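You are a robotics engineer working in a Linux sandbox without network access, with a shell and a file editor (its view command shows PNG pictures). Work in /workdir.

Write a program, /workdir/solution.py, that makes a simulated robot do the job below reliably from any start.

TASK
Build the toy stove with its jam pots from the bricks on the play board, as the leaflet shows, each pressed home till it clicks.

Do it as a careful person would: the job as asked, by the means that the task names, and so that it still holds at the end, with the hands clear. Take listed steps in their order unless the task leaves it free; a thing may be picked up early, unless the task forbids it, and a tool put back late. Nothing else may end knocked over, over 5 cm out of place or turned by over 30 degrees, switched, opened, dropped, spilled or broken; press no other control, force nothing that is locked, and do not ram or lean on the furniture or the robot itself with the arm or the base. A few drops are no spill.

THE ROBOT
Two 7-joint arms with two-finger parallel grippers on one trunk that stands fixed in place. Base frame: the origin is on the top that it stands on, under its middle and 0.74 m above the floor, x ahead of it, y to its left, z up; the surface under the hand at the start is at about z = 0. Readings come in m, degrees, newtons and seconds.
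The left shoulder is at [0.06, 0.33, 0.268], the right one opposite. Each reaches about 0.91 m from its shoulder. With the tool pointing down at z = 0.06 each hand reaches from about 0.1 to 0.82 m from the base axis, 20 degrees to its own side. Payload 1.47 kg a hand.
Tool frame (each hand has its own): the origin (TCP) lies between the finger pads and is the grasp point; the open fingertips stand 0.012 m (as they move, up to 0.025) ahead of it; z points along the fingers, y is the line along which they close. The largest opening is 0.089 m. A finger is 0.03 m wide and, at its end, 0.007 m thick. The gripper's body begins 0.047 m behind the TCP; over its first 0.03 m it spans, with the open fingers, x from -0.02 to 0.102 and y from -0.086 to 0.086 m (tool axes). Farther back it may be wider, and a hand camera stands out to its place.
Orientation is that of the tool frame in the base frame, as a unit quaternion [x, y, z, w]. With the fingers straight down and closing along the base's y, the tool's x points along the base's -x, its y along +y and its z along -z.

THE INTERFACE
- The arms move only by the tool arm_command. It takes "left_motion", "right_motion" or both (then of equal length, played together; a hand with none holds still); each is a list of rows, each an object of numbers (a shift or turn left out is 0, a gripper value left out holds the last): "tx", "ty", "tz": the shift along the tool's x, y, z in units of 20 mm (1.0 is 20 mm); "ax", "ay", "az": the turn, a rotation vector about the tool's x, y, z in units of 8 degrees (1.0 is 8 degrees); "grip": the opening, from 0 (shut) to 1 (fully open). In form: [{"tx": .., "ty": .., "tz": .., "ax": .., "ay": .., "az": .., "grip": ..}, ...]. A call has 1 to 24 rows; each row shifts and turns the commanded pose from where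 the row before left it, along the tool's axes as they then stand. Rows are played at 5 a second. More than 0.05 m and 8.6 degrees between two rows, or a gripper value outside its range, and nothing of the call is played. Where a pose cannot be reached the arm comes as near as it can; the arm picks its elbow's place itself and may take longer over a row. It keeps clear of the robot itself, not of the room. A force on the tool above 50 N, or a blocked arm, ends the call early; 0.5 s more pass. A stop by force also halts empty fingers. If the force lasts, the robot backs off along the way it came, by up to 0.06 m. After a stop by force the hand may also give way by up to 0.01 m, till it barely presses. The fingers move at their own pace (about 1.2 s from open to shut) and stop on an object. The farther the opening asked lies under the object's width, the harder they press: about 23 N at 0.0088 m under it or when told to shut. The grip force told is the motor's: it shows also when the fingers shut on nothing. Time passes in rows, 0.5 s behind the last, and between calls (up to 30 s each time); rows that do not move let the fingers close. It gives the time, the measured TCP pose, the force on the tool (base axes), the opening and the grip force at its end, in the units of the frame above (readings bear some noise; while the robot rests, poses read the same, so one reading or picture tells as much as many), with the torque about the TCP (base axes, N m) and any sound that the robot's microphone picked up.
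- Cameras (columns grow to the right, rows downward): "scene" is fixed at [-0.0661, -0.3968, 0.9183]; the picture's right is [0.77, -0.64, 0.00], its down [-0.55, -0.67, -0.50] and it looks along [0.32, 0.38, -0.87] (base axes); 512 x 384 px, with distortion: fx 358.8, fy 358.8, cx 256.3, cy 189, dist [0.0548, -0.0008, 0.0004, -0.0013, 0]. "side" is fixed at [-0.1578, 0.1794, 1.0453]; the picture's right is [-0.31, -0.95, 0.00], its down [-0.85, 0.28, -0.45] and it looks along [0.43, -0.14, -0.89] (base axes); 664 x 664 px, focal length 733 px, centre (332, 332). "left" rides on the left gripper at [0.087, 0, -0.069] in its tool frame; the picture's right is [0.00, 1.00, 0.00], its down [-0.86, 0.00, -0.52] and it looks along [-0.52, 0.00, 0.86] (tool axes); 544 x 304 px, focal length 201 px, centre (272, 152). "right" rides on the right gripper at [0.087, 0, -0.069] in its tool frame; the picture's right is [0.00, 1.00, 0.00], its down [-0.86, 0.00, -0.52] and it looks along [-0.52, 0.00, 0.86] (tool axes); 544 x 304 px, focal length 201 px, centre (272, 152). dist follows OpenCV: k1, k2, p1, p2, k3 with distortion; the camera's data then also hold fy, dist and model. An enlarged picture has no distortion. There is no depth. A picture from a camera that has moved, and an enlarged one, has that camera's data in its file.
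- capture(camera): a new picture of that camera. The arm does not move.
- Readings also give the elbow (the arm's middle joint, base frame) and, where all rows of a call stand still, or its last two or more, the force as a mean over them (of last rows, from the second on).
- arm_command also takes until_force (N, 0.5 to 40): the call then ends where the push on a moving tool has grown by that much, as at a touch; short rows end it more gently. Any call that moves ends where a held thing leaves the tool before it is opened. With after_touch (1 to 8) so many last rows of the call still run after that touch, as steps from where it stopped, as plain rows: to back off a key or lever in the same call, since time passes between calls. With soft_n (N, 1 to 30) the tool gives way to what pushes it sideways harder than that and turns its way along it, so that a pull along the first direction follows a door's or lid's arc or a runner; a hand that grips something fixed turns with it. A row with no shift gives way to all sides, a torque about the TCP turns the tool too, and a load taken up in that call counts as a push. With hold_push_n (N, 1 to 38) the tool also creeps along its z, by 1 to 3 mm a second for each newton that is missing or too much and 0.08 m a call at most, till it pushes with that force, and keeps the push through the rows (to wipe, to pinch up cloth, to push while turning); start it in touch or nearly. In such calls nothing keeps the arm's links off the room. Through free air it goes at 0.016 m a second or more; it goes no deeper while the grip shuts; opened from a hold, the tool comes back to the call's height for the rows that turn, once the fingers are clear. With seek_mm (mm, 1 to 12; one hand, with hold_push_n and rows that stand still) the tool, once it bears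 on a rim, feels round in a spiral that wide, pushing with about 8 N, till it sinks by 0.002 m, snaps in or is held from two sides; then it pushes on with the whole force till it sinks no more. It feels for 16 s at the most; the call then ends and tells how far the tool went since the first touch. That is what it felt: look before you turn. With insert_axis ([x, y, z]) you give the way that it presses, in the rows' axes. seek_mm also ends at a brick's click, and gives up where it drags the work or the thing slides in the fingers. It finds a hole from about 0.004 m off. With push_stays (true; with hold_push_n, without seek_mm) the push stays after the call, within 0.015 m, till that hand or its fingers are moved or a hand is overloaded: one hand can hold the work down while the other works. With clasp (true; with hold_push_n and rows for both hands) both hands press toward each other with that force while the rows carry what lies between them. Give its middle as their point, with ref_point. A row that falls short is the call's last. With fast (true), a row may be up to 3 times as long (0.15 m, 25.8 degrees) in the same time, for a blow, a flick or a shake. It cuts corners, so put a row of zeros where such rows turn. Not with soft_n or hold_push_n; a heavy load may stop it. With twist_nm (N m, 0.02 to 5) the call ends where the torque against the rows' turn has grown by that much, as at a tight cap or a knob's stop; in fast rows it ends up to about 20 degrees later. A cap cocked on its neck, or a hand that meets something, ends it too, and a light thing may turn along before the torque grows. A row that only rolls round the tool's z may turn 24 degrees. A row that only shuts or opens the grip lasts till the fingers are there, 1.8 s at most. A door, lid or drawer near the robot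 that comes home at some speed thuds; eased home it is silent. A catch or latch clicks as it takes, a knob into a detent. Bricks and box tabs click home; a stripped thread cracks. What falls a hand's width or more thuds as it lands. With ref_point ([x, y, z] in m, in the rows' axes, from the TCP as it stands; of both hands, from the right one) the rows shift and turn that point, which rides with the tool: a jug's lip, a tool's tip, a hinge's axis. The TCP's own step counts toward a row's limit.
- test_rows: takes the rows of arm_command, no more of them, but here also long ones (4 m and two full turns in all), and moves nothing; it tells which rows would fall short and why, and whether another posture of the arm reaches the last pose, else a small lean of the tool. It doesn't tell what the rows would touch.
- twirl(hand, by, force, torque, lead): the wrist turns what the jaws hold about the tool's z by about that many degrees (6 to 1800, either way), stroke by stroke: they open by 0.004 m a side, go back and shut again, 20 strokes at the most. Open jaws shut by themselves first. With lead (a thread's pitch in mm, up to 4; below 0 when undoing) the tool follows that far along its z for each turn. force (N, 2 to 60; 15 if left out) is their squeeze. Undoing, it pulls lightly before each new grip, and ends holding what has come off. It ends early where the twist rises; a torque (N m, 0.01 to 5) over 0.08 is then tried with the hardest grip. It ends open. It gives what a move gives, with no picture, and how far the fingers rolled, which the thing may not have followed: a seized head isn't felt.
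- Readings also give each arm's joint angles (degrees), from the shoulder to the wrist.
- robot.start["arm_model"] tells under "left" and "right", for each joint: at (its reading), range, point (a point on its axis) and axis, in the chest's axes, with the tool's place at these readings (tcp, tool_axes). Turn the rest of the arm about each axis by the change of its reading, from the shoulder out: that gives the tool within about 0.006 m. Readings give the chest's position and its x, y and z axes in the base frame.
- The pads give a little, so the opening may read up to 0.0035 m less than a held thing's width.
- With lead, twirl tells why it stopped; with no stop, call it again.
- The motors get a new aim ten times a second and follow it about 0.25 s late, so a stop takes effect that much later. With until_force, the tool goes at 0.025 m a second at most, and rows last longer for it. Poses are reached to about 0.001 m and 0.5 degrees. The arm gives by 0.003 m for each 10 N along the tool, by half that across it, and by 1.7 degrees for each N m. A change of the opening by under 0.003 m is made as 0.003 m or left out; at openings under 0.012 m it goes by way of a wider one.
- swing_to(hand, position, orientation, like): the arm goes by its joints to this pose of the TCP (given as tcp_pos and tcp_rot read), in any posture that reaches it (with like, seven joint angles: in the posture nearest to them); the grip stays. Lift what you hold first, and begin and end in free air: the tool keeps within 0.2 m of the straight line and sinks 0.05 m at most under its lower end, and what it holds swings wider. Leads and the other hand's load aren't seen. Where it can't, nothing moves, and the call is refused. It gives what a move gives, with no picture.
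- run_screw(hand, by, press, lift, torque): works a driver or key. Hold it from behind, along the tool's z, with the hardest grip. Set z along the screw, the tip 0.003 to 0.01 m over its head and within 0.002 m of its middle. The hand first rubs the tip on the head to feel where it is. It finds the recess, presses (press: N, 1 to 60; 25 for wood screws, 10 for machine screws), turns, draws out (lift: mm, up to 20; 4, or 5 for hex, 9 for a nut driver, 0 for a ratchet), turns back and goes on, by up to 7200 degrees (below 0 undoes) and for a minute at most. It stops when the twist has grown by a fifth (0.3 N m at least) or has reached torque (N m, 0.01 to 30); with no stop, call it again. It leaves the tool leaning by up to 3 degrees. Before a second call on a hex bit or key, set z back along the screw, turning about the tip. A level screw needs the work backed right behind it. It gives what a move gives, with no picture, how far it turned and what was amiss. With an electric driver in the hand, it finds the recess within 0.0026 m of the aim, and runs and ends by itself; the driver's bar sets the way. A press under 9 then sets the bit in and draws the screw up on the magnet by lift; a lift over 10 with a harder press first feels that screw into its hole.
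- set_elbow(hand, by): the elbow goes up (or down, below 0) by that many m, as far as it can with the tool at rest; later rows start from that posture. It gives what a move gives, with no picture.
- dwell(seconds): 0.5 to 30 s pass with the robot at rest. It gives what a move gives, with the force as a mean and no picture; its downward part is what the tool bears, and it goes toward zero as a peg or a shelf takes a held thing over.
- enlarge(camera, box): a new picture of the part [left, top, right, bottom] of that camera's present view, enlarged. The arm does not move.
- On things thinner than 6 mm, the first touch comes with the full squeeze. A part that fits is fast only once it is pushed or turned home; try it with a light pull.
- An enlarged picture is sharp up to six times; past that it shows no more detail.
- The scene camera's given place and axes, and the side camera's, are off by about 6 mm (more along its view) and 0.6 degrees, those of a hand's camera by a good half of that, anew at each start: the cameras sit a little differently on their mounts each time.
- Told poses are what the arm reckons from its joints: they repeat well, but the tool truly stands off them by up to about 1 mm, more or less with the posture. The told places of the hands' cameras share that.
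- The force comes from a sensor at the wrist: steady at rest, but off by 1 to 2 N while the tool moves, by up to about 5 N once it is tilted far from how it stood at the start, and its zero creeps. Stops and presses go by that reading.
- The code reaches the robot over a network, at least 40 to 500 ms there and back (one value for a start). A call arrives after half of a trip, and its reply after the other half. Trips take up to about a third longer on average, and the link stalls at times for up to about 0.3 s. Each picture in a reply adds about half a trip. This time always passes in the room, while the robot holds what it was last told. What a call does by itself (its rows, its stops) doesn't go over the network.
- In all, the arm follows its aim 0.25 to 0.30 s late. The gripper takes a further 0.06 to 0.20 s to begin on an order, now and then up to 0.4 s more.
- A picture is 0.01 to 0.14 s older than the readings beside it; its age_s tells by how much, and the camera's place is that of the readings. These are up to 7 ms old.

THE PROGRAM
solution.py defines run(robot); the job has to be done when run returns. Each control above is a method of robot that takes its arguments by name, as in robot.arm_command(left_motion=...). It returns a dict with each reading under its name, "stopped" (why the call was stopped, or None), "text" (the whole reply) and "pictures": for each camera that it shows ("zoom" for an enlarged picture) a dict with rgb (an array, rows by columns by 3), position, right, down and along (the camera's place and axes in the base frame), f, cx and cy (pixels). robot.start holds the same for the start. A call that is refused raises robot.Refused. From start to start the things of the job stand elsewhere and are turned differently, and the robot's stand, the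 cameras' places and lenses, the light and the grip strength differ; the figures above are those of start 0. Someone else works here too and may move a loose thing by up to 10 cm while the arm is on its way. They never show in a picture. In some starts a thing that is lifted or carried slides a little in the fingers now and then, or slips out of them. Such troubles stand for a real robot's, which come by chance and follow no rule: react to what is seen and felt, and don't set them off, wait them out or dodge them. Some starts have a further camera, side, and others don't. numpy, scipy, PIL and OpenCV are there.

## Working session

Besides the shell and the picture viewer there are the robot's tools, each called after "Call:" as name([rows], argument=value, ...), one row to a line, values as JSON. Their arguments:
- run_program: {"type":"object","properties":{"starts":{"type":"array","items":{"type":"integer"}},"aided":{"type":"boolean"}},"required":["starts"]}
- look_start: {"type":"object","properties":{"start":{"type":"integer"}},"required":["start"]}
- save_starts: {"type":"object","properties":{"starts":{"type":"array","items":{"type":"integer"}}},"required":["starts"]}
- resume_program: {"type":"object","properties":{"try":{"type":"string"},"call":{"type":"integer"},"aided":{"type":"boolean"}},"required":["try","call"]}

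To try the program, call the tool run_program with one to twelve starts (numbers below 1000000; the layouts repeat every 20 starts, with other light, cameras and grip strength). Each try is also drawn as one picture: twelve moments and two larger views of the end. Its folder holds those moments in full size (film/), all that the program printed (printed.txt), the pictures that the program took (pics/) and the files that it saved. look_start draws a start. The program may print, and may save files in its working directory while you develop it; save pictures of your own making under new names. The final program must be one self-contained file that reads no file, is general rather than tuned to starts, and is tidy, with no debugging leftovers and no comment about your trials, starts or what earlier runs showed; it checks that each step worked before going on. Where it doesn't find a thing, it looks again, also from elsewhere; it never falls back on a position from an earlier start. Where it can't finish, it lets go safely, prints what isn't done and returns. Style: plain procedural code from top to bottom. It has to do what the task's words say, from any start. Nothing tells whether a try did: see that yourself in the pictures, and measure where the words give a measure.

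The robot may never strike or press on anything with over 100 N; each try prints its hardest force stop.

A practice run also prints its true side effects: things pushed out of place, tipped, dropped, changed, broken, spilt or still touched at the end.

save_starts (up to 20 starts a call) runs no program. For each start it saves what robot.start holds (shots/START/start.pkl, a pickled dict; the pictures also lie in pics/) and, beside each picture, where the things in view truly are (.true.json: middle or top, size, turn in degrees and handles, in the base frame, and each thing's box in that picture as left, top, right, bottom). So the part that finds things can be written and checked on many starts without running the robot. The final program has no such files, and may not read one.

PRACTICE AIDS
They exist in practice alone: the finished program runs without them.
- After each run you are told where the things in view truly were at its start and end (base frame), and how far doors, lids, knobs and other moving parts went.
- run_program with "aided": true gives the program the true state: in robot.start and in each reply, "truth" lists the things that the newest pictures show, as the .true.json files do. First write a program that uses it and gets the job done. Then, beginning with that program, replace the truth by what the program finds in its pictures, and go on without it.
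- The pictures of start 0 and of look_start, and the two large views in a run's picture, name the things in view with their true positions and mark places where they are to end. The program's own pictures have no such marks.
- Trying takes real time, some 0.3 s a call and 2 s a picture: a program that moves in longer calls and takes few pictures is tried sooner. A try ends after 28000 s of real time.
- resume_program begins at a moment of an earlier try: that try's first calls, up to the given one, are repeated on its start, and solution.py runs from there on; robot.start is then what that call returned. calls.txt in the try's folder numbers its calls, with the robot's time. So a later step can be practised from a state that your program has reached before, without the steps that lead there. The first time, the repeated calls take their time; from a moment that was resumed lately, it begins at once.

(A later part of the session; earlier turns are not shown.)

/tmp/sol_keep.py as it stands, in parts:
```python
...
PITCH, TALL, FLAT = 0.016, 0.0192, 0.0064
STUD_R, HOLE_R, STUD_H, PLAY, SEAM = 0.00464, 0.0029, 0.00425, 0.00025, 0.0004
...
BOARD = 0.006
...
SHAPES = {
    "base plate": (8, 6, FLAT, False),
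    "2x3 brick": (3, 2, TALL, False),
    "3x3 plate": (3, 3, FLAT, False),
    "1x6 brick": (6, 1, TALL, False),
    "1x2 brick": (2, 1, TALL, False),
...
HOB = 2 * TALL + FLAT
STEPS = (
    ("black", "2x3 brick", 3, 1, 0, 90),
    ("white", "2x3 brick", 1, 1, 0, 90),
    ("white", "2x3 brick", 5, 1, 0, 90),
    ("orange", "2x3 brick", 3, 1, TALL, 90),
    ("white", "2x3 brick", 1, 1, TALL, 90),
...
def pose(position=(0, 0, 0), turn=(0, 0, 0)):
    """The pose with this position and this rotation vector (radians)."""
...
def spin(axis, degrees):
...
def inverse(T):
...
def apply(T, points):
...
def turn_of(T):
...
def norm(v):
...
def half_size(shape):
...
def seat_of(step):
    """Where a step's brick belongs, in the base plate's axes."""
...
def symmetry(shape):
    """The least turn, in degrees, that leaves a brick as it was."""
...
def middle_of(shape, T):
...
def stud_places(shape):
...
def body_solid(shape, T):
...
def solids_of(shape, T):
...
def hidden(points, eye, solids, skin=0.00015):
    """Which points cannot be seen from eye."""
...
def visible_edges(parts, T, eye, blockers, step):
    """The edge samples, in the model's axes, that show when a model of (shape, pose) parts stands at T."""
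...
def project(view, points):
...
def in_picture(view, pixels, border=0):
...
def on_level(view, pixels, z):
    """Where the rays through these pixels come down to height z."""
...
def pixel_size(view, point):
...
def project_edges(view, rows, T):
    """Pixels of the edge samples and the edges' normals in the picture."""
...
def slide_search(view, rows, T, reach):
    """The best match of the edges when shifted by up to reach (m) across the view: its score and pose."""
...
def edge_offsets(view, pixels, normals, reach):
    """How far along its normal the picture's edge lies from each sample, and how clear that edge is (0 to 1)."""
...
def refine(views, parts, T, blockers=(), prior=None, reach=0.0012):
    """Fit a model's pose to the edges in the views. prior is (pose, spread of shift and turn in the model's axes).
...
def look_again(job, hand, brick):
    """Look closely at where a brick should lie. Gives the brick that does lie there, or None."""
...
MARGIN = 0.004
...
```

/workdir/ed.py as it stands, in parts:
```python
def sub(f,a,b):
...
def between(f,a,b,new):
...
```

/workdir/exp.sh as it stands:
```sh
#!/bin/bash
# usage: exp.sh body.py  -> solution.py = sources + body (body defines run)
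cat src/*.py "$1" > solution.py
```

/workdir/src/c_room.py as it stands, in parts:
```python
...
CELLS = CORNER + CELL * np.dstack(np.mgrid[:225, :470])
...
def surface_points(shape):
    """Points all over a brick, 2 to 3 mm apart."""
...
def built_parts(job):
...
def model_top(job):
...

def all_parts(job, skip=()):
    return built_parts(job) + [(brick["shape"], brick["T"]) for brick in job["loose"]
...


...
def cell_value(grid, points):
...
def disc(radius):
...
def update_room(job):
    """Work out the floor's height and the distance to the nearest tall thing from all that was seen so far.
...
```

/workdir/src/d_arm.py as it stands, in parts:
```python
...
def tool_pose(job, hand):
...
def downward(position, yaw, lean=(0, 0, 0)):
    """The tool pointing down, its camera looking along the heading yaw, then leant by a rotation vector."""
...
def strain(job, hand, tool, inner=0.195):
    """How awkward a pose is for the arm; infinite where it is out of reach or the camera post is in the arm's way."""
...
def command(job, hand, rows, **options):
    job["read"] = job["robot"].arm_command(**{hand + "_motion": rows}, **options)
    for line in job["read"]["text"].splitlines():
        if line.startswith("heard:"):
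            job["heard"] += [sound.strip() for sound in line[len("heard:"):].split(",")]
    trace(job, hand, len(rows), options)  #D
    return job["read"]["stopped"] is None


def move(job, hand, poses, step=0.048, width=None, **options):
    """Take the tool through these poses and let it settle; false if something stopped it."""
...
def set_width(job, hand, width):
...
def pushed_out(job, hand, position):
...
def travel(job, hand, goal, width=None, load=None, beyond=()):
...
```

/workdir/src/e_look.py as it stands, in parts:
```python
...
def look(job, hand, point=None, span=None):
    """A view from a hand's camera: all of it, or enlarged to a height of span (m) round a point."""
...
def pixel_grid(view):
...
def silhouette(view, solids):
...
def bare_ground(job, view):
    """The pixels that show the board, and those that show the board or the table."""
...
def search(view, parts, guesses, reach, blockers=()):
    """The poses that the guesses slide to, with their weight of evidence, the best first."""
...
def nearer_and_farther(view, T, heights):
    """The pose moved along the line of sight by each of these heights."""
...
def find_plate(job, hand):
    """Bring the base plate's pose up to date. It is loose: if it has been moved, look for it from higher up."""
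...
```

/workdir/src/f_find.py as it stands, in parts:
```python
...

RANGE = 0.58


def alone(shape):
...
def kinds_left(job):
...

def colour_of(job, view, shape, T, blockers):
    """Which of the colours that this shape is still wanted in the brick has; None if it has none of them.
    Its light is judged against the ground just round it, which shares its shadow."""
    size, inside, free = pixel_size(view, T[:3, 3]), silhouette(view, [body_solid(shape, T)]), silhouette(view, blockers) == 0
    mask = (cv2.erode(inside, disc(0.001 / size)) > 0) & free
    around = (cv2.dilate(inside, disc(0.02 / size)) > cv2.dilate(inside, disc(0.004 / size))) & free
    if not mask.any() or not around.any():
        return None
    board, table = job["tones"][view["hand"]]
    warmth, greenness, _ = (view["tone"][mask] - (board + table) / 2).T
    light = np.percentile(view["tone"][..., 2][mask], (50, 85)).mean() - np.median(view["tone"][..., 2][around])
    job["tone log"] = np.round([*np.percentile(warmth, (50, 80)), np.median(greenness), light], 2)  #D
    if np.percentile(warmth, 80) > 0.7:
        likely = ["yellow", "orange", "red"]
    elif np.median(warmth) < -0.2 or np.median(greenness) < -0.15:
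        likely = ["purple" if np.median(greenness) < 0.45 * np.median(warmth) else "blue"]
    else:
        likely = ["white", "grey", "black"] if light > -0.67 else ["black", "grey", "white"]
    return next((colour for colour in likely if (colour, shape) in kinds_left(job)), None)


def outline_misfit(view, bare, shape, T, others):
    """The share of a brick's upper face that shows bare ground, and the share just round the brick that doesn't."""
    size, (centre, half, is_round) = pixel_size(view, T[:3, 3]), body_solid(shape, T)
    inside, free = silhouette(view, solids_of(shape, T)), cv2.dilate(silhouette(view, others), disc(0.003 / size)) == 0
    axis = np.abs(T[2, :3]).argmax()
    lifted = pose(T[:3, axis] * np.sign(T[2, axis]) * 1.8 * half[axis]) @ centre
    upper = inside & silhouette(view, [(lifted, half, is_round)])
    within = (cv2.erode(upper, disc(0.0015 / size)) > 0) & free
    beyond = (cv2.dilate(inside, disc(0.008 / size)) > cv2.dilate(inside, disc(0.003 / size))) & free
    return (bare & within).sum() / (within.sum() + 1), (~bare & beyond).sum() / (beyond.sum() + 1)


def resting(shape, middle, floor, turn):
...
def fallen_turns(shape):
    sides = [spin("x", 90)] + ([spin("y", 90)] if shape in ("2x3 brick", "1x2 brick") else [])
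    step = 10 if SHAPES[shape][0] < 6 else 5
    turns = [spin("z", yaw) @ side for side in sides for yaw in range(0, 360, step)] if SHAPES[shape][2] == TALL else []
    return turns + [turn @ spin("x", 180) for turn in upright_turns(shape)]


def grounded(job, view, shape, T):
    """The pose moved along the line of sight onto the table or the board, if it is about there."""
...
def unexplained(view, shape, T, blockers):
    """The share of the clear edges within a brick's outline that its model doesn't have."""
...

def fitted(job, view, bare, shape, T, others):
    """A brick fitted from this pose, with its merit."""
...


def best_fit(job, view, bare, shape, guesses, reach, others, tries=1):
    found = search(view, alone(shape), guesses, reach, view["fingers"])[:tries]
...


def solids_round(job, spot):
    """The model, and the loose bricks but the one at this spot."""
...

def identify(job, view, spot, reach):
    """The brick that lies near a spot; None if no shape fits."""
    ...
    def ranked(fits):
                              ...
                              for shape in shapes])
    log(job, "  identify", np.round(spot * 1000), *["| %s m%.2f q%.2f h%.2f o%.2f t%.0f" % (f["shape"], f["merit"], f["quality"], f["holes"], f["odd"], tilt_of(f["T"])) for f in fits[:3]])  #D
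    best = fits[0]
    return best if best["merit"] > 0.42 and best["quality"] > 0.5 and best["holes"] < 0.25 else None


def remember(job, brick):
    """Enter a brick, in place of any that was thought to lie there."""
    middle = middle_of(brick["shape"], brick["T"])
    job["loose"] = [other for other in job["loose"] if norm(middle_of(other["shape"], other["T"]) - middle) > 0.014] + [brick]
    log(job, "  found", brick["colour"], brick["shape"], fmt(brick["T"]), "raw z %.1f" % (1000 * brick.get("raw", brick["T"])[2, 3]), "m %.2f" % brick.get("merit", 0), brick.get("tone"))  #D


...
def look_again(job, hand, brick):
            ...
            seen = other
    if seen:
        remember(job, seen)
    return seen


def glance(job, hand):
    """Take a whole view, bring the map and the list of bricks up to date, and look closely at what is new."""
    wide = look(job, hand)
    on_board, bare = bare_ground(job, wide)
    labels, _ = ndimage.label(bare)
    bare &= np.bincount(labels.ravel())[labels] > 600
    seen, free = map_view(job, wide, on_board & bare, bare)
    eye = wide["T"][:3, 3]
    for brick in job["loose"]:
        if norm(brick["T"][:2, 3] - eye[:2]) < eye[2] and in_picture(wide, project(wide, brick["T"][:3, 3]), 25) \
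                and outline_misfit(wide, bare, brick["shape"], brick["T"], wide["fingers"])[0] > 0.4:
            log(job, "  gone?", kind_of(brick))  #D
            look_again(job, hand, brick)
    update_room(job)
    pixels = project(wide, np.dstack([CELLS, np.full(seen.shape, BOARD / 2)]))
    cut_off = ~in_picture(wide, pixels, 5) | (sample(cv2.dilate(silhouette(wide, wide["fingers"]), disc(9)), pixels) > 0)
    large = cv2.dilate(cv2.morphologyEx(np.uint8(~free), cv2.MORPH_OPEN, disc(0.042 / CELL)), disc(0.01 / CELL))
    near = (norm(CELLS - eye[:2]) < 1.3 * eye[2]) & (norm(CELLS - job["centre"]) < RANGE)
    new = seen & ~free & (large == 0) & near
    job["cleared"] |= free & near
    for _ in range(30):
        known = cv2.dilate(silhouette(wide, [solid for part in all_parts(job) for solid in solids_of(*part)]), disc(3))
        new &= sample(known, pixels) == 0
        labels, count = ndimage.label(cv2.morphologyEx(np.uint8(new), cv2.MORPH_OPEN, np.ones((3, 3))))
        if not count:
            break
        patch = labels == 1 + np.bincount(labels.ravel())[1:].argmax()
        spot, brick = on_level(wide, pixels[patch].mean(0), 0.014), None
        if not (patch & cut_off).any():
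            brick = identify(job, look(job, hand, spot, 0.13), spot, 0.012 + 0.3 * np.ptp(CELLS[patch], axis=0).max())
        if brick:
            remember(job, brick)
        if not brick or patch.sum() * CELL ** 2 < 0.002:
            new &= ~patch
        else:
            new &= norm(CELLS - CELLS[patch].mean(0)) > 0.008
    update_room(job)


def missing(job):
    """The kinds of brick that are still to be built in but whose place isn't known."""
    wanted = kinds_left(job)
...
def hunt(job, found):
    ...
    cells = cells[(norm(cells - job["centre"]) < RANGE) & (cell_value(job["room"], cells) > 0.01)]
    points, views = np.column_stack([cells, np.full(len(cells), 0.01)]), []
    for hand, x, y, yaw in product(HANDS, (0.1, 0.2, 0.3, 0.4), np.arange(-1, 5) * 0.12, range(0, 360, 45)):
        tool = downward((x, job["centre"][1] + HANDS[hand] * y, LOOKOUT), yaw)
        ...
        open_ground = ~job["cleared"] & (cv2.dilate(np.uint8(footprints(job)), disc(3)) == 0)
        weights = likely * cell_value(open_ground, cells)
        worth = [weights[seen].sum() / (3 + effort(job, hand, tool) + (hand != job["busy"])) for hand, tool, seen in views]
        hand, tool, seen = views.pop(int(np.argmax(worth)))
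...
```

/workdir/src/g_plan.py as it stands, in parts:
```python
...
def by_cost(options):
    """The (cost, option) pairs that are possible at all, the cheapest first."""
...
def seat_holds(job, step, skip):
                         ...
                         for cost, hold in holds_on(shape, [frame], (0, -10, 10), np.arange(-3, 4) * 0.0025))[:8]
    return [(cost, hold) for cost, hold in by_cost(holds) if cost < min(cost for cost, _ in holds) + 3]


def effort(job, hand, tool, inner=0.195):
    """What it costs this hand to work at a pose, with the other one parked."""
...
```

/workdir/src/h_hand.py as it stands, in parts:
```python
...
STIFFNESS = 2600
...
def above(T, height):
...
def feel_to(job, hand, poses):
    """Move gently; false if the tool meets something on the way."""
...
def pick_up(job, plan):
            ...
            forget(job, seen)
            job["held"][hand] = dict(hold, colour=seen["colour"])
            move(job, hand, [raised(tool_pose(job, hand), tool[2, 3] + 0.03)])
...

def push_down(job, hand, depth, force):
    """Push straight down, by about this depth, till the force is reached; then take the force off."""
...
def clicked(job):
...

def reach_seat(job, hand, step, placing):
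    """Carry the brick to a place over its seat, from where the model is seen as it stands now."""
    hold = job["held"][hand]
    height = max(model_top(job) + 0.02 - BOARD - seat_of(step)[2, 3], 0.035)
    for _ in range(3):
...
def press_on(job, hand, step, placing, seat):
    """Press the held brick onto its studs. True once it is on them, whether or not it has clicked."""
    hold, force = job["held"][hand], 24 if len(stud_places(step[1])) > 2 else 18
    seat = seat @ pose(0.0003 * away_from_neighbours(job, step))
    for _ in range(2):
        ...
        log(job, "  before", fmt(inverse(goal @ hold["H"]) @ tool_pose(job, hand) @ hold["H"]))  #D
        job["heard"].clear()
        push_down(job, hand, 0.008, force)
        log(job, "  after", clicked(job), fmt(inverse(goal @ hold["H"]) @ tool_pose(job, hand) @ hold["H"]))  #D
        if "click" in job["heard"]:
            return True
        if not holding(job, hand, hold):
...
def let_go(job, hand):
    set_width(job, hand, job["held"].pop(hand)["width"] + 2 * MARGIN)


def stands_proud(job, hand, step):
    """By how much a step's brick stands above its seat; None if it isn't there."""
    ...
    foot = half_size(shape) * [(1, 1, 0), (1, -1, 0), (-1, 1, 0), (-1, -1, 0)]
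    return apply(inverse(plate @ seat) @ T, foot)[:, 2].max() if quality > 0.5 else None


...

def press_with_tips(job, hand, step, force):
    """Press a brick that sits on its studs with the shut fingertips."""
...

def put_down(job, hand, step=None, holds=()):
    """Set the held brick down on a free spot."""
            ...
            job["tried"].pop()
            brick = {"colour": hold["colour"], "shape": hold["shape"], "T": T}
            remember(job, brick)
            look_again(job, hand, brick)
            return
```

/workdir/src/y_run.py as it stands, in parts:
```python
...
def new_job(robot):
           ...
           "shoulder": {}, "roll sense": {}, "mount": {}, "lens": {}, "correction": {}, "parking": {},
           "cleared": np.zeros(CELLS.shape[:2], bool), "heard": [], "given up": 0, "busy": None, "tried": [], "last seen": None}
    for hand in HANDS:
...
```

```bash
cd /workdir && cp -r src src_016 && cat ed.py && python3 - <<'E'
from ed import *
# sounds
sub('d_arm.py','''    for line in job["read"]["text"].splitlines():
        if line.startswith("heard:"):
            job["heard"] += [sound.strip() for sound in line[len("heard:"):].split(",")]
''','''    for line in job["read"]["text"].splitlines():
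        if line.startswith("heard:"):
            job["clicks"] += line.count("click") - line.count("pop")
''')
sub('y_run.py','"heard": [], ','"clicks": 0, ')
# pressing
between('h_hand.py','def push_down','def reach_seat','''def push_down(job, hand, depth, forces):
    """Go down by at most this depth till the tool touches. Then push with one force after another, giving way
    sideways, till a brick clicks; and take the force off."""
    goal, clicks = above(tool_pose(job, hand), -depth), max(job["clicks"], 0)
    rest = job["read"][hand + "_contact_force"][2]
    touched = not move(job, hand, [goal], 0.0013, until_force=4)
    for force in forces:
        tool = tool_pose(job, hand)
        if touched and job["clicks"] <= clicks and tool[2, 3] > goal[2, 3]:
            command(job, hand, [{}] * 5, hold_push_n=force, soft_n=1.5, insert_axis=[float(v) for v in -tool[2, :3]])
    load = job["read"][hand + "_contact_force"][2] - rest
    if load > 4:
        move(job, hand, [above(tool_pose(job, hand), (load - 1) / STIFFNESS)])


''')
sub('h_hand.py','''    hold, force = job["held"][hand], 24 if len(stud_places(step[1])) > 2 else 18
''','''    hold = job["held"][hand]
''')
sub('h_hand.py','''        job["heard"].clear()
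        push_down(job, hand, 0.008, force)
        log(job, "  after", clicked(job),''','''        job["clicks"] = 0
        push_down(job, hand, tool_pose(job, hand)[2, 3] - goal[2, 3] + 0.002, (13, 18, 22, 26))
        log(job, "  after", job["clicks"] > 0,''')
sub('h_hand.py','''        if "click" in job["heard"]:
''','''        if job["clicks"] > 0:
''')
between('h_hand.py','def press_with_tips','def put_down','''def press_with_tips(job, hand, step):
    """Press a brick that sits on its studs with the shut fingertips."""
    tool = pressing_pose(job, hand, step)
    if tool is not None and travel(job, hand, above(tool, 0.03), 0.04):
        set_width(job, hand, 0)
        if feel_to(job, hand, [above(tool, 0.006)]):
            push_down(job, hand, 0.009, (16, 22, 27, 32, 38))
        move(job, hand, [above(tool, 0.04)])
        set_width(job, hand, 0.05)


def inspect(job, hand, step):
    """By how much a step's brick stands above its seat, seen from here or from a better place; None if it isn't there."""
    proud = stands_proud(job, hand, step)
    for tool in viewpoints(job, hand, step[1], job["plate"] @ seat_of(step))[:3]:
        if proud is None and travel(job, hand, tool, 0.07) and find_plate(job, hand):
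            proud = stands_proud(job, hand, step)
    return proud


def fit_on(job, hand, step, placing):
    """Build the held brick in, and see that it is home."""
    for attempt in range(4):
        if not reach_seat(job, hand, step, placing):
            return False
        seat = aim_at_seat(job, hand, step, placing, attempt > 0)
        if seat is not None and press_on(job, hand, step, placing, seat):
            break
    else:
        return False
    let_go(job, hand)
    move(job, hand, [above(tool_pose(job, hand), 0.05)])
    proud = inspect(job, hand, step)
    for _ in range(2):
        if proud is not None and (proud > 0.0012 or job["clicks"] < 1):
            press_with_tips(job, hand, step)
            proud = inspect(job, hand, step)
    if proud is not None and proud < 0.0012:
        return True
    guess = {"colour": step[0], "shape": step[1], "T": above(job["plate"] @ seat_of(step), proud or STUD_H)}
    look_again(job, hand, guess)
    return False


''')
sub('h_hand.py','''def stands_proud(''','''def viewpoints(job, hand, shape, T):
    """Poses over a brick at the model from which the hand's camera sees it, the best first."""
    place, options = pushed_out(job, hand, np.array([*T[:2, 3], model_top(job) + 0.06])), []
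    for yaw in range(0, 360, 30):
        tool = downward(place, yaw)
        options.append((effort(job, hand, tool) + 10 * share_hidden(job, shape, T, (tool @ job["mount"][hand])[:3, 3]), tool))
    return [tool for _, tool in by_cost(options)]


def stands_proud(''')
sub('h_hand.py','''    return apply(inverse(plate @ seat) @ T, foot)[:, 2].max() if quality > 0.5 else None
''','''    if quality < 0.5 or share_hidden(job, shape, job["plate"] @ seat, view["T"][:3, 3]) > 0.5:
        return None
    return apply(inverse(plate @ seat) @ T, foot)[:, 2].max()
''')
sub('c_room.py','''def all_parts(job''','''def model_solids(job):
    return [body_solid(shape, T) for shape, T in built_parts(job)]


def share_hidden(job, shape, T, eye):
    """How much of a brick the model hides from eye."""
    return hidden(apply(T, visible_edges([(shape, np.eye(4))], T, eye, (), 0.003)[:, :3]), eye, model_solids(job)).mean()


def all_parts(job''')
sub('g_plan.py','''    return [(cost, hold) for cost, hold in by_cost(holds) if cost < min(cost for cost, _ in holds) + 3]
''','''    seat, eye = job["plate"] @ seat_of(step), job["mount"]["left"][:3, 3]
    holds = by_cost((cost + 2.5 * share_hidden(job, shape, seat, apply(seat @ inverse(hold["H"]), eye)), hold)
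                    for cost, hold in holds)
    return [(cost, hold) for cost, hold in holds if cost < holds[0][0] + 3]
''')
E
grep -n "heard\|clicked" src/*.py
```

```text
def sub(f,a,b):
    f='/workdir/src/'+f
    s=open(f).read(); assert s.count(a)==1,(f,a,s.count(a)); open(f,'w').write(s.replace(a,b))
def between(f,a,b,new):
    f='/workdir/src/'+f
    s=open(f).read(); i=s.index(a); j=s.index(b,i) if b else len(s); open(f,'w').write(s[:i]+new+s[j:])
src/d_arm.py:68:        if line.startswith("heard:"):
src/h_hand.py:152:    """Press the held brick onto its studs. True once it is on them, whether or not it has clicked."""
```

```bash
cd /workdir && python3 - <<'E'
from ed import *
sub('h_hand.py','''    if proud is not None and proud < 0.0012:
        return True
    guess''','''    if job["clicks"] > 0 if proud is None else proud < 0.0012:
        return True
    guess''')
# colours
between('f_find.py','def colour_of','def outline_misfit','''def colour_of(job, view, shape, T, blockers):
    """Which of the colours that this shape is still wanted in the brick has (None if it has none of them), and how
    light its darkest parts are, which glare doesn't reach, against the ground round it, which shares its shadow."""
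    size, inside, free = pixel_size(view, T[:3, 3]), silhouette(view, [body_solid(shape, T)]), silhouette(view, blockers) == 0
    mask = (cv2.erode(inside, disc(0.001 / size)) > 0) & free
    around = (cv2.dilate(inside, disc(0.02 / size)) > cv2.dilate(inside, disc(0.004 / size))) & free
    if not mask.any() or not around.any():
        return None, 0
    board, table = job["tones"][view["hand"]]
    warmth, greenness, _ = (view["tone"][mask] - (board + table) / 2).T
    light = np.percentile(view["tone"][..., 2][mask], 3) - np.median(view["tone"][..., 2][around])
    job["tone log"] = np.round([*np.percentile(warmth, (50, 80)), np.median(greenness), light], 2)  #D
    if np.percentile(warmth, 80) > 0.7:
        likely = ["yellow", "orange", "red"]
    elif np.median(greenness) > 0.15:
        likely = []
    elif np.median(warmth) < -0.25 or np.median(greenness) < -0.15:
        likely = ["purple" if np.median(greenness) < 0.45 * np.median(warmth) else "blue"]
    else:
        likely = SHADES if light < -1.4 else SHADES[::-1]
    return next((colour for colour in likely if (colour, shape) in kinds_left(job)), None), light


def settle_shades(job, shape):
    """Once all black, grey and white bricks of a shape are found, tell them apart by comparing them."""
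    wanted = sorted((colour for colour, other in kinds_left(job) if other == shape and colour in SHADES), key=SHADES.index)
    known = [brick for brick in job["loose"] if brick["shape"] == shape and brick["colour"] in SHADES]
    if len(known) == len(wanted):
        for brick, colour in zip(sorted(known, key=lambda brick: brick["light"]), wanted):
            brick["colour"] = colour


''')
sub('f_find.py','RANGE = 0.58\n','RANGE = 0.58\nSHADES = ["black", "grey", "white"]\n')
between('f_find.py','def fitted','def best_fit','''def buried(job, shape, T):
    """How far a brick would reach into the table (m), and the share of its body that would lie within the model."""
    centre, half, _ = body_solid(shape, T)
    points = apply(centre, 0.55 * half * np.array(list(product((-1, 0, 1), repeat=3))))
    inside = [(np.abs(apply(inverse(P), points)) < size).all(1) for P, size, _ in model_solids(job)]
    return -apply(T, surface_points(shape))[:, 2].min(), np.any(inside, 0).mean()


def fitted(job, view, bare, shape, T, others):
    """A brick fitted from this pose, with its merit."""
    eye = view["T"][:3, 3]
    blockers = view["fingers"] + (model_solids(job) if share_hidden(job, shape, T, eye) > 0 else [])
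    for _ in range(2):
        T, quality = refine([view], alone(shape), T, blockers, (T, (0.004, 0.004, 0.002, 0.15, 0.15, 0.15)), 0.0016)
    holes, spill = outline_misfit(view, bare, shape, T, others + view["fingers"])
    colour, light = colour_of(job, view, shape, T, view["fingers"])
    sunk, within = buried(job, shape, T)
    odd = unexplained(view, shape, T, view["fingers"])
    merit = quality - holes - 0.6 * spill - 0.4 * odd - (colour is None)
    merit -= 50 * max(sunk - 0.003, 0) + 2 * within + max(share_hidden(job, shape, T, eye) - 0.3, 0)
    return {"colour": colour, "light": light, "shape": shape, "T": grounded(job, view, shape, T),
            "tone": job.get("tone log"), "raw": T, "odd": odd,  #D
            "quality": quality, "holes": holes, "merit": merit}


''')
sub('f_find.py','''    turns = [spin("z", yaw) @ side for side in sides for yaw in range(0, 360, step)] if SHAPES[shape][2] == TALL else []
''','''    turns = [spin("z", yaw) @ side for side in sides for yaw in range(0, 360, step)]
''')
sub('f_find.py','''    sides = [spin("x", 90)] + ([spin("y", 90)] if shape in ("2x3 brick", "1x2 brick") else [])
''','''    sides = [spin("x", 90)] + ([spin("y", 90)] if shape in ("2x3 brick", "1x2 brick") else [])
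''')
sub('f_find.py','''def identify(job''','''def turned_about(T, point, turn):
    return pose(point, turn) @ pose(-np.asarray(point)) @ T


def sides_of(shape):
    """Directions, some 14 degrees apart, from which a brick can be seen, but for those that show the same."""
    for latitude in np.radians(np.linspace(-90, 90, 13)):
        count = int(symmetry(shape) / 15 * np.cos(latitude) + 0.5) or 1
        for longitude in np.radians(np.arange(count) * symmetry(shape) / count):
            yield np.array([np.cos(longitude) * np.cos(latitude), np.sin(longitude) * np.cos(latitude), np.sin(latitude)])


def tumbled(job, view, edges, shape, spot, reach):
    """The best fit of a brick that may lie in any way near a spot. The search uses the view edges, which may be the
    same view with all known edges left out."""
    eye, found = view["T"][:3, 3], []
    sight = (eye - spot) / norm(eye - spot)
    for side in sides_of(shape):
        T = pose(spot, Rotation.align_vectors(sight, side)[0].as_rotvec()) @ pose((0, 0, -SHAPES[shape][2] / 2))
        rows = visible_edges(alone(shape), T, eye, (), 0.0015)
        angles = np.arange(0, 2 * np.pi, min(0.0035 / half_size(shape).max(), 0.2))
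        matches = [slide_search(edges, rows, turned_about(T, spot, sight * angle), reach) for angle in angles]
        found += [((score - 0.1) * np.sqrt(len(rows)), T) for score, T in sorted(matches, key=lambda match: -match[0])[:2]]
    fits, bare, others = [], bare_ground(job, view)[1], solids_round(job, spot)
    for _, T in sorted(found, key=lambda match: -match[0])[:10]:
        for size in (1, 0.5):
            T = search(edges, alone(shape), nearer_and_farther(view, T, size * np.arange(-3, 4) * 0.006), 0.003)[0][1]
            turns = np.radians(6 * size) * np.vstack([np.zeros(3), np.eye(3), -np.eye(3)])
            T = search(edges, alone(shape), [turned_about(T, middle_of(shape, T), turn) for turn in turns], 0.003)[0][1]
        fits.append(fitted(job, view, bare, shape, T, others))
    return max(fits, key=lambda fit: fit["merit"])


def convincing(fit):
    return fit["merit"] > 0.42 and fit["quality"] > 0.5 and fit["holes"] < 0.25


def lost_shapes(job):
    return sorted({shape for _, shape in missing(job)}) if job["last seen"] is not None else []


def identify(job''')
sub('f_find.py','''    log(job, "  identify", np.round''','''    if 0.1 < fits[0]["merit"] < 0.55:
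        middle = middle_of(fits[0]["shape"], fits[0]["T"])
        fits = ranked(fits + [tumbled(job, view, view, shape, middle, 0.02) for shape in lost_shapes(job)[:2]])
    log(job, "  identify", np.round''')
sub('f_find.py','''    best = fits[0]
    return best if best["merit"] > 0.42 and best["quality"] > 0.5 and best["holes"] < 0.25 else None
''','''    return fits[0] if convincing(fits[0]) else None
''')
sub('f_find.py','''> 0.014] + [brick]
''','''> 0.014] + [brick]
    settle_shades(job, brick["shape"])
''')
sub('f_find.py','''    if seen:
        remember(job, seen)
    return seen


''','''    if seen:
        if seen["shape"] == shape and norm(middle_of(shape, seen["T"]) - spot) < 0.01:
            seen.update(colour=brick["colour"], light=brick["light"])
        remember(job, seen)
    return seen


def strange_edges(job, view, plate):
    """The view without the edges of the model, wherever that shows as it should, and of the known loose bricks."""
    rows = visible_edges(job["model"], plate, view["T"][:3, 3], view["fingers"], 0.0005)
    pixels, normals = project_edges(view, rows, plate)
    offsets, clear = edge_offsets(view, pixels, normals, 1.5)
    shown, size = in_picture(view, pixels), pixel_size(view, plate[:3, 3])
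    cells = tuple(np.round(pixels[shown]).astype(int).T[::-1])
    drawn, borne_out = np.zeros((2, *view["size"][::-1]), np.float32)
    np.add.at(drawn, cells, 1)
    np.add.at(borne_out, cells, (clear * (np.abs(offsets) < 1.2))[shown])
    share = ndimage.gaussian_filter(borne_out, 0.003 / size) / (ndimage.gaussian_filter(drawn, 0.003 / size) + 1e-6)
    known = cv2.dilate(np.uint8((drawn > 0) & (share > 0.42)), disc(0.002 / size))
    loose = [solid for brick in job["loose"] for solid in solids_of(brick["shape"], brick["T"])]
    known |= cv2.dilate(silhouette(view, loose + view["fingers"]), disc(0.003 / size))
    return dict(view, field=view["field"] * (known == 0)[..., None], clearness=view["clearness"] * (known == 0))


def look_over_model(job, hand):
    """Look for a lost brick on the model and close round it."""
    view = look(job, hand, np.array([*job["plate"][:2, 3], model_top(job) / 2]), 0.19)
    plate, _ = refine([view], job["model"], search(view, job["model"], [job["plate"]], 0.004, view["fingers"])[0][1],
                      view["fingers"], (job["plate"], (0.005, 0.005, 0.002, 0.02, 0.02, 0.05)))
    edges, size = strange_edges(job, view, plate), pixel_size(view, plate[:3, 3])
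    near = cv2.dilate(silhouette(view, model_solids(job)), disc(0.015 / size))
    strangeness = ndimage.gaussian_filter(edges["clearness"] ** 3, 0.008 / size) * near
    points = np.vstack([apply(T, surface_points(shape)) for shape, T in built_parts(job)])
    for _ in range(2):
        pixel = np.array(np.unravel_index(strangeness.argmax(), strangeness.shape)[::-1])
        ray = [on_level(view, pixel, z) for z in np.arange(model_top(job) + 0.01, BOARD + 0.006, -0.003)]
        spot = next((point for point in ray if norm(points - point).min() < 0.008), ray[-1])
        fits = [tumbled(job, view, edges, shape, spot, 0.025) for shape in lost_shapes(job)[:2]]
        log(job, "  on model", np.round(spot * 1000), "s %.3f" % strangeness.max(), *["| %s m%.2f q%.2f h%.2f o%.2f %s" % (f["shape"], f["merit"], f["quality"], f["holes"], f["odd"], fmt(f["T"])) for f in fits])  #D
        for fit in fits:
            if convincing(fit):
                remember(job, fit)
                return
        strangeness[norm(pixel_grid(view) - pixel) < 0.025 / size] = 0


''')
sub('f_find.py','''            new &= norm(CELLS - CELLS[patch].mean(0)) > 0.008
    update_room(job)
''','''            new &= norm(CELLS - CELLS[patch].mean(0)) > 0.008
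    if lost_shapes(job) and norm(job["plate"][:2, 3] - eye[:2]) < 0.7 * eye[2] \\
            and in_picture(wide, project(wide, job["plate"][:3, 3]), 50):
        look_over_model(job, hand)
    update_room(job)
''')
sub('h_hand.py','''dict(hold, colour=seen["colour"])''','''dict(hold, colour=seen["colour"], light=seen["light"])''')
sub('h_hand.py','''    let_go(job, hand)
    move(job, hand, [above(tool_pose(job, hand), 0.05)])
    proud = inspect''','''    hold = let_go(job, hand)
    move(job, hand, [above(tool_pose(job, hand), 0.05)])
    proud = inspect''')
sub('h_hand.py','''    guess = {"colour": step[0], "shape": step[1], "T": above(job["plate"] @ seat_of(step), proud or STUD_H)}
    look_again(job, hand, guess)
''','''    look_again(job, hand, dict(hold, T=above(job["plate"] @ seat_of(step), proud or STUD_H)))
''')
sub('h_hand.py','''    set_width(job, hand, job["held"].pop(hand)["width"] + 2 * MARGIN)
''','''    hold = job["held"].pop(hand)
    set_width(job, hand, hold["width"] + 2 * MARGIN)
    return hold
''')
sub('h_hand.py','''            brick = {"colour": hold["colour"], "shape": hold["shape"], "T": T}
            remember(job, brick)
            look_again(job, hand, brick)
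''','''            look_again(job, hand, dict(hold, T=T))
''')
E
grep -n "last seen" src/*.py | cut -c1-150
```

```text
src/f_find.py:183:    return sorted({shape for _, shape in missing(job)}) if job["last seen"] is not None else []
src/f_find.py:240:    job["last seen"] = spot
src/f_find.py:367:    if job["last seen"] is not None:
src/f_find.py:368:        likely += 100 * np.exp(-(norm(cells - job["last seen"][:2]) / 0.1) ** 2)
src/y_run.py:12:           "cleared": np.zeros(CELLS.shape[:2], bool), "clicks": 0, "given up": 0, "busy": None, "tried": [], "last seen": None}
src/y_run.py:91:            job["tried"], job["last seen"] = [], bricks_for(job, step)[0]["T"][:3, 3]
src/y_run.py:106:            job["last seen"] = tool_pose(job, hand)[:3, 3]
```

```bash
cd /workdir && python3 - <<'E'
from ed import *
sub('f_find.py','''    points, views = np.column_stack([cells, np.full(len(cells), 0.01)]), []
''','''    on_model = (np.abs((cells - job["plate"][:2, 3]) @ job["plate"][:2, :2]) < half_size("base plate")[:2]).all(1)
    points, views = np.column_stack([cells, np.where(on_model, model_top(job), 0.01)]), []
''')
sub('f_find.py','''        weights = likely * cell_value(open_ground, cells)
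''','''        weights = likely * (cell_value(open_ground, cells) | on_model)
''')
E
cat >> src/z_dev.py <<'E'
DEV_DROPS = []  #D
_rng, _dropped, _reach_seat = np.random.default_rng(5), [], reach_seat  #D
def reach_seat(job, hand, step, placing):  #D
    n = STEPS.index(step) + 1  #D
    if _dropped.count(n) < DEV_DROPS.count(n):  #D
        hold = job["held"][hand]  #D
        goal = seating_pose(job["plate"] @ seat_of(step), hold, placing)  #D
        for _ in range(5):  #D
            way = _rng.uniform(0, 6.28); far = _rng.uniform(0, 0.05); lean = _rng.uniform(0, 0.5); a = _rng.uniform(0, 6.28)  #D
            at = np.array([goal[0, 3] + far * np.cos(way), goal[1, 3] + far * np.sin(way), model_top(job) + _rng.uniform(0.055, 0.1)])  #D
            at = pose(at, (lean * np.cos(a), lean * np.sin(a), 0)) @ pose(turn=turn_of(goal))  #D
            if strain(job, hand, at) < 3 and travel(job, hand, at, load=hold):  #D
                _dropped.append(n); log(job, "DROP at", fmt(at))  #D
                set_width(job, hand, hold["width"] + 0.02); command(job, hand, [{}] * 3); set_width(job, hand, 0)  #D
                return False  #D
    return _reach_seat(job, hand, step, placing)  #D
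E
cat > e2.py <<'E'

def _run(robot):
    job = pickle.load(open("/workdir/runs/016_start20/job15.pkl", "rb")); job.update(robot=robot, read=robot.start, clicks=0, busy="right")
    for b in job["loose"]: b["light"] = -1
    job["loose"] = [b for b in job["loose"] if b["colour"] != "black"]
    hand = "right"
    push_down(job, hand, 0.0076, (13, 18, 22, 26))
    set_width(job, hand, 0.04); move(job, hand, [above(tool_pose(job, hand), 0.05)])
    log(job, "proud", inspect(job, hand, STEPS[14]))
    job["model"].append((STEPS[14][1], seat_of(STEPS[14])))
    def tips(step):
        job["clicks"] = 0; log(job, "TIPS", step)
        press_with_tips(job, hand, step); log(job, "clicks", job["clicks"])
    for step in (STEPS[14], STEPS[13], STEPS[11], ("white", "small round brick", 1, 3, HOB, 0), ("white", "small round brick", 6, 3, HOB, 0)):
        tips(step)
    DEV_DROPS.extend([16, 16, 16])
    log(job, "STEP 16")
    log(job, "result", build_step(job, STEPS[15]))
    tips(STEPS[15])
E
./exp.sh e2.py; python3 -c "import solution"
```

```text
(no output)
```

Call:
resume_program(try="016_start20", call=471)

```text
start 20: the program ran to its end; ended at 1160 s after 299 calls; force stops 0; side effects: none; picture: runs/018_start20/film.png
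truly, at the start (base frame, m): green base plate middle [0.301, 0.061, 0.011], turned -90.0 degrees; black two-by-three brick middle [0.248, 0.491, 0.012], turned -169.0 degrees; white two-by-three brick middle [0.448, 0.021, 0.018], turned -14.0 degrees; white two-by-three brick middle [0.456, 0.338, 0.018], turned 153.0 degrees; orange two-by-three brick middle [0.486, -0.22, 0.018], turned -1.0 degrees; white two-by-three brick middle [0.121, 0.428, 0.012], turned 123.0 degrees; white two-by-three brick middle [0.388, 0.416, 0.015], turned 74.0 degrees; dark grey three-by-three building plate middle [0.414, -0.243, 0.011], turned 6.0 degrees; dark grey three-by-three building plate middle [0.298, -0.052, 0.011], turned 81.0 degrees; white one-by-six brick middle [0.245, -0.19, 0.018], turned 101.0 degrees; purple round brick middle [0.163, -0.033, 0.012], turned 157.0 degrees; blue round brick middle [0.506, 0.162, 0.018], turned 96.0 degrees; red round plate middle [0.096, -0.217, 0.005], turned -117.0 degrees; blue round brick middle [0.087, 0.177, 0.012], turned -69.0 degrees; yellow one-by-two brick middle [0.398, 0.218, 0.018], turned 22.0 degrees; black round plate middle [0.35, -0.26, 0.011], turned -179.0 degrees
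truly, at the end (base frame, m): green base plate middle [0.304, 0.066, 0.011], turned -89.0 degrees; black two-by-three brick middle [0.296, 0.065, 0.024], turned 1.0 degrees; white two-by-three brick middle [0.295, 0.097, 0.043], turned 1.0 degrees; white two-by-three brick middle [0.295, 0.097, 0.024], turned 1.0 degrees; orange two-by-three brick middle [0.296, 0.065, 0.043], turned 1.0 degrees; white two-by-three brick middle [0.297, 0.033, 0.043], turned -179.0 degrees; white two-by-three brick middle [0.297, 0.033, 0.024], turned 1.0 degrees; dark grey three-by-three building plate middle [0.296, 0.041, 0.056], turned -179.0 degrees; dark grey three-by-three building plate middle [0.296, 0.089, 0.056], turned 91.0 degrees; white one-by-six brick middle [0.312, 0.066, 0.069], turned 91.0 degrees; purple round brick middle [0.287, 0.097, 0.069], turned -179.0 degrees; blue round brick middle [0.288, 0.033, 0.069], turned -179.0 degrees; red round plate middle [0.288, 0.097, 0.082], turned 91.0 degrees; blue round brick middle [0.288, 0.032, 0.089], turned 1.0 degrees; yellow one-by-two brick middle [0.312, 0.066, 0.088], turned -89.0 degrees; black round plate middle [0.288, 0.032, 0.101], turned 91.0 degrees
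solution.py:170: RuntimeWarning: divide by zero encountered in scalar divide
  angles = np.arctan2(eye[1], eye[0]) + np.array([-1, 1]) * np.arccos(min(a / norm(eye[:2]), 1))
```

```bash
cd /workdir && cat > lg.sh <<'E'
#!/bin/bash
# condensed log: lg.sh RUN [from-time] [to-time]
awk -v a=${2:-0} -v b=${3:-99999} '$1+0>=a && $1+0<=b || $1+0==0' runs/$1/log.txt | grep -v "other arm gap" | sed 's/stopped in row.*asked.*/TOUCH/; s/; the commanded.*//; s/, .insert_axis.: \[[^]]*\]//; s/, .soft_n.: 1.5//; s/ \[ *-\?[0-9]\+ \+-\?[0-9]\+ \+-\?[0-9]\+ \+-\?[0-9]\+ \+-\?[0-9]\+ \+-\?[0-9]\+ \+-\?[0-9]\+\]//; s/  */ /g' | cut -c1-${W:-190}
E
chmod +x lg.sh; ./lg.sh 018_start20 0 790 | grep -E "hold_push|TIPS|clicks|proud|heard" ; echo; ./lg.sh 018_start20 740 | grep -vE "^ ?[0-9.]+ >|picture|plate \[" | awk '/STEP 16/{f=1} f'
```

```text
 667.6 > r 5 {'hold_push_n': 13} [290.1 35.3 122.4] yaw -149.8 lean 1.2 F [0.1, -1.1, 11.8] w 31.2 21
 669.3 > r 5 {'hold_push_n': 18} [290.2 35.3 121.9] yaw -149.8 lean 1.3 F [-1.2, -2.6, 18.4] w 31.6 21
 670.9 > r 5 {'hold_push_n': 22} [290.2 35.1 119.2] yaw -149.8 lean 1.2 F [0.0, 0.9, 18.9] w 31.6 21 heard: click
 674.8 proud [ 0. 0. -0.] [ 0.7 0.5 -0.1] q 0.65
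 674.8 proud 0.00029729624183310417
 674.8 TIPS ('black', 'round plate', 5, 1, 0.0832, 0)
 674.8 clicks 0
 674.8 TIPS ('yellow', '1x2 brick', 3, 3, 0.064, 0)
 674.8 clicks 0
 674.8 TIPS ('red', 'round plate', 1, 1, 0.064, 0)
 674.8 clicks 0
 674.8 TIPS ('white', 'small round brick', 1, 3, 0.0448, 0)
 674.8 clicks 0
 674.8 TIPS ('white', 'small round brick', 6, 3, 0.0448, 0)
 674.8 clicks 0
 696.6 > l 1 [267.1 -35.9 164.4] yaw 30.4 lean 6.2 F [-0.2, 0.1, -0.2] w 35.6 0 heard: thud
 785.1 > l 1 [244.4 17.7 205.5] yaw 46.1 lean 1.4 F [-0.2, 0.2, 0.1] w 35.6 0 heard: thud
```

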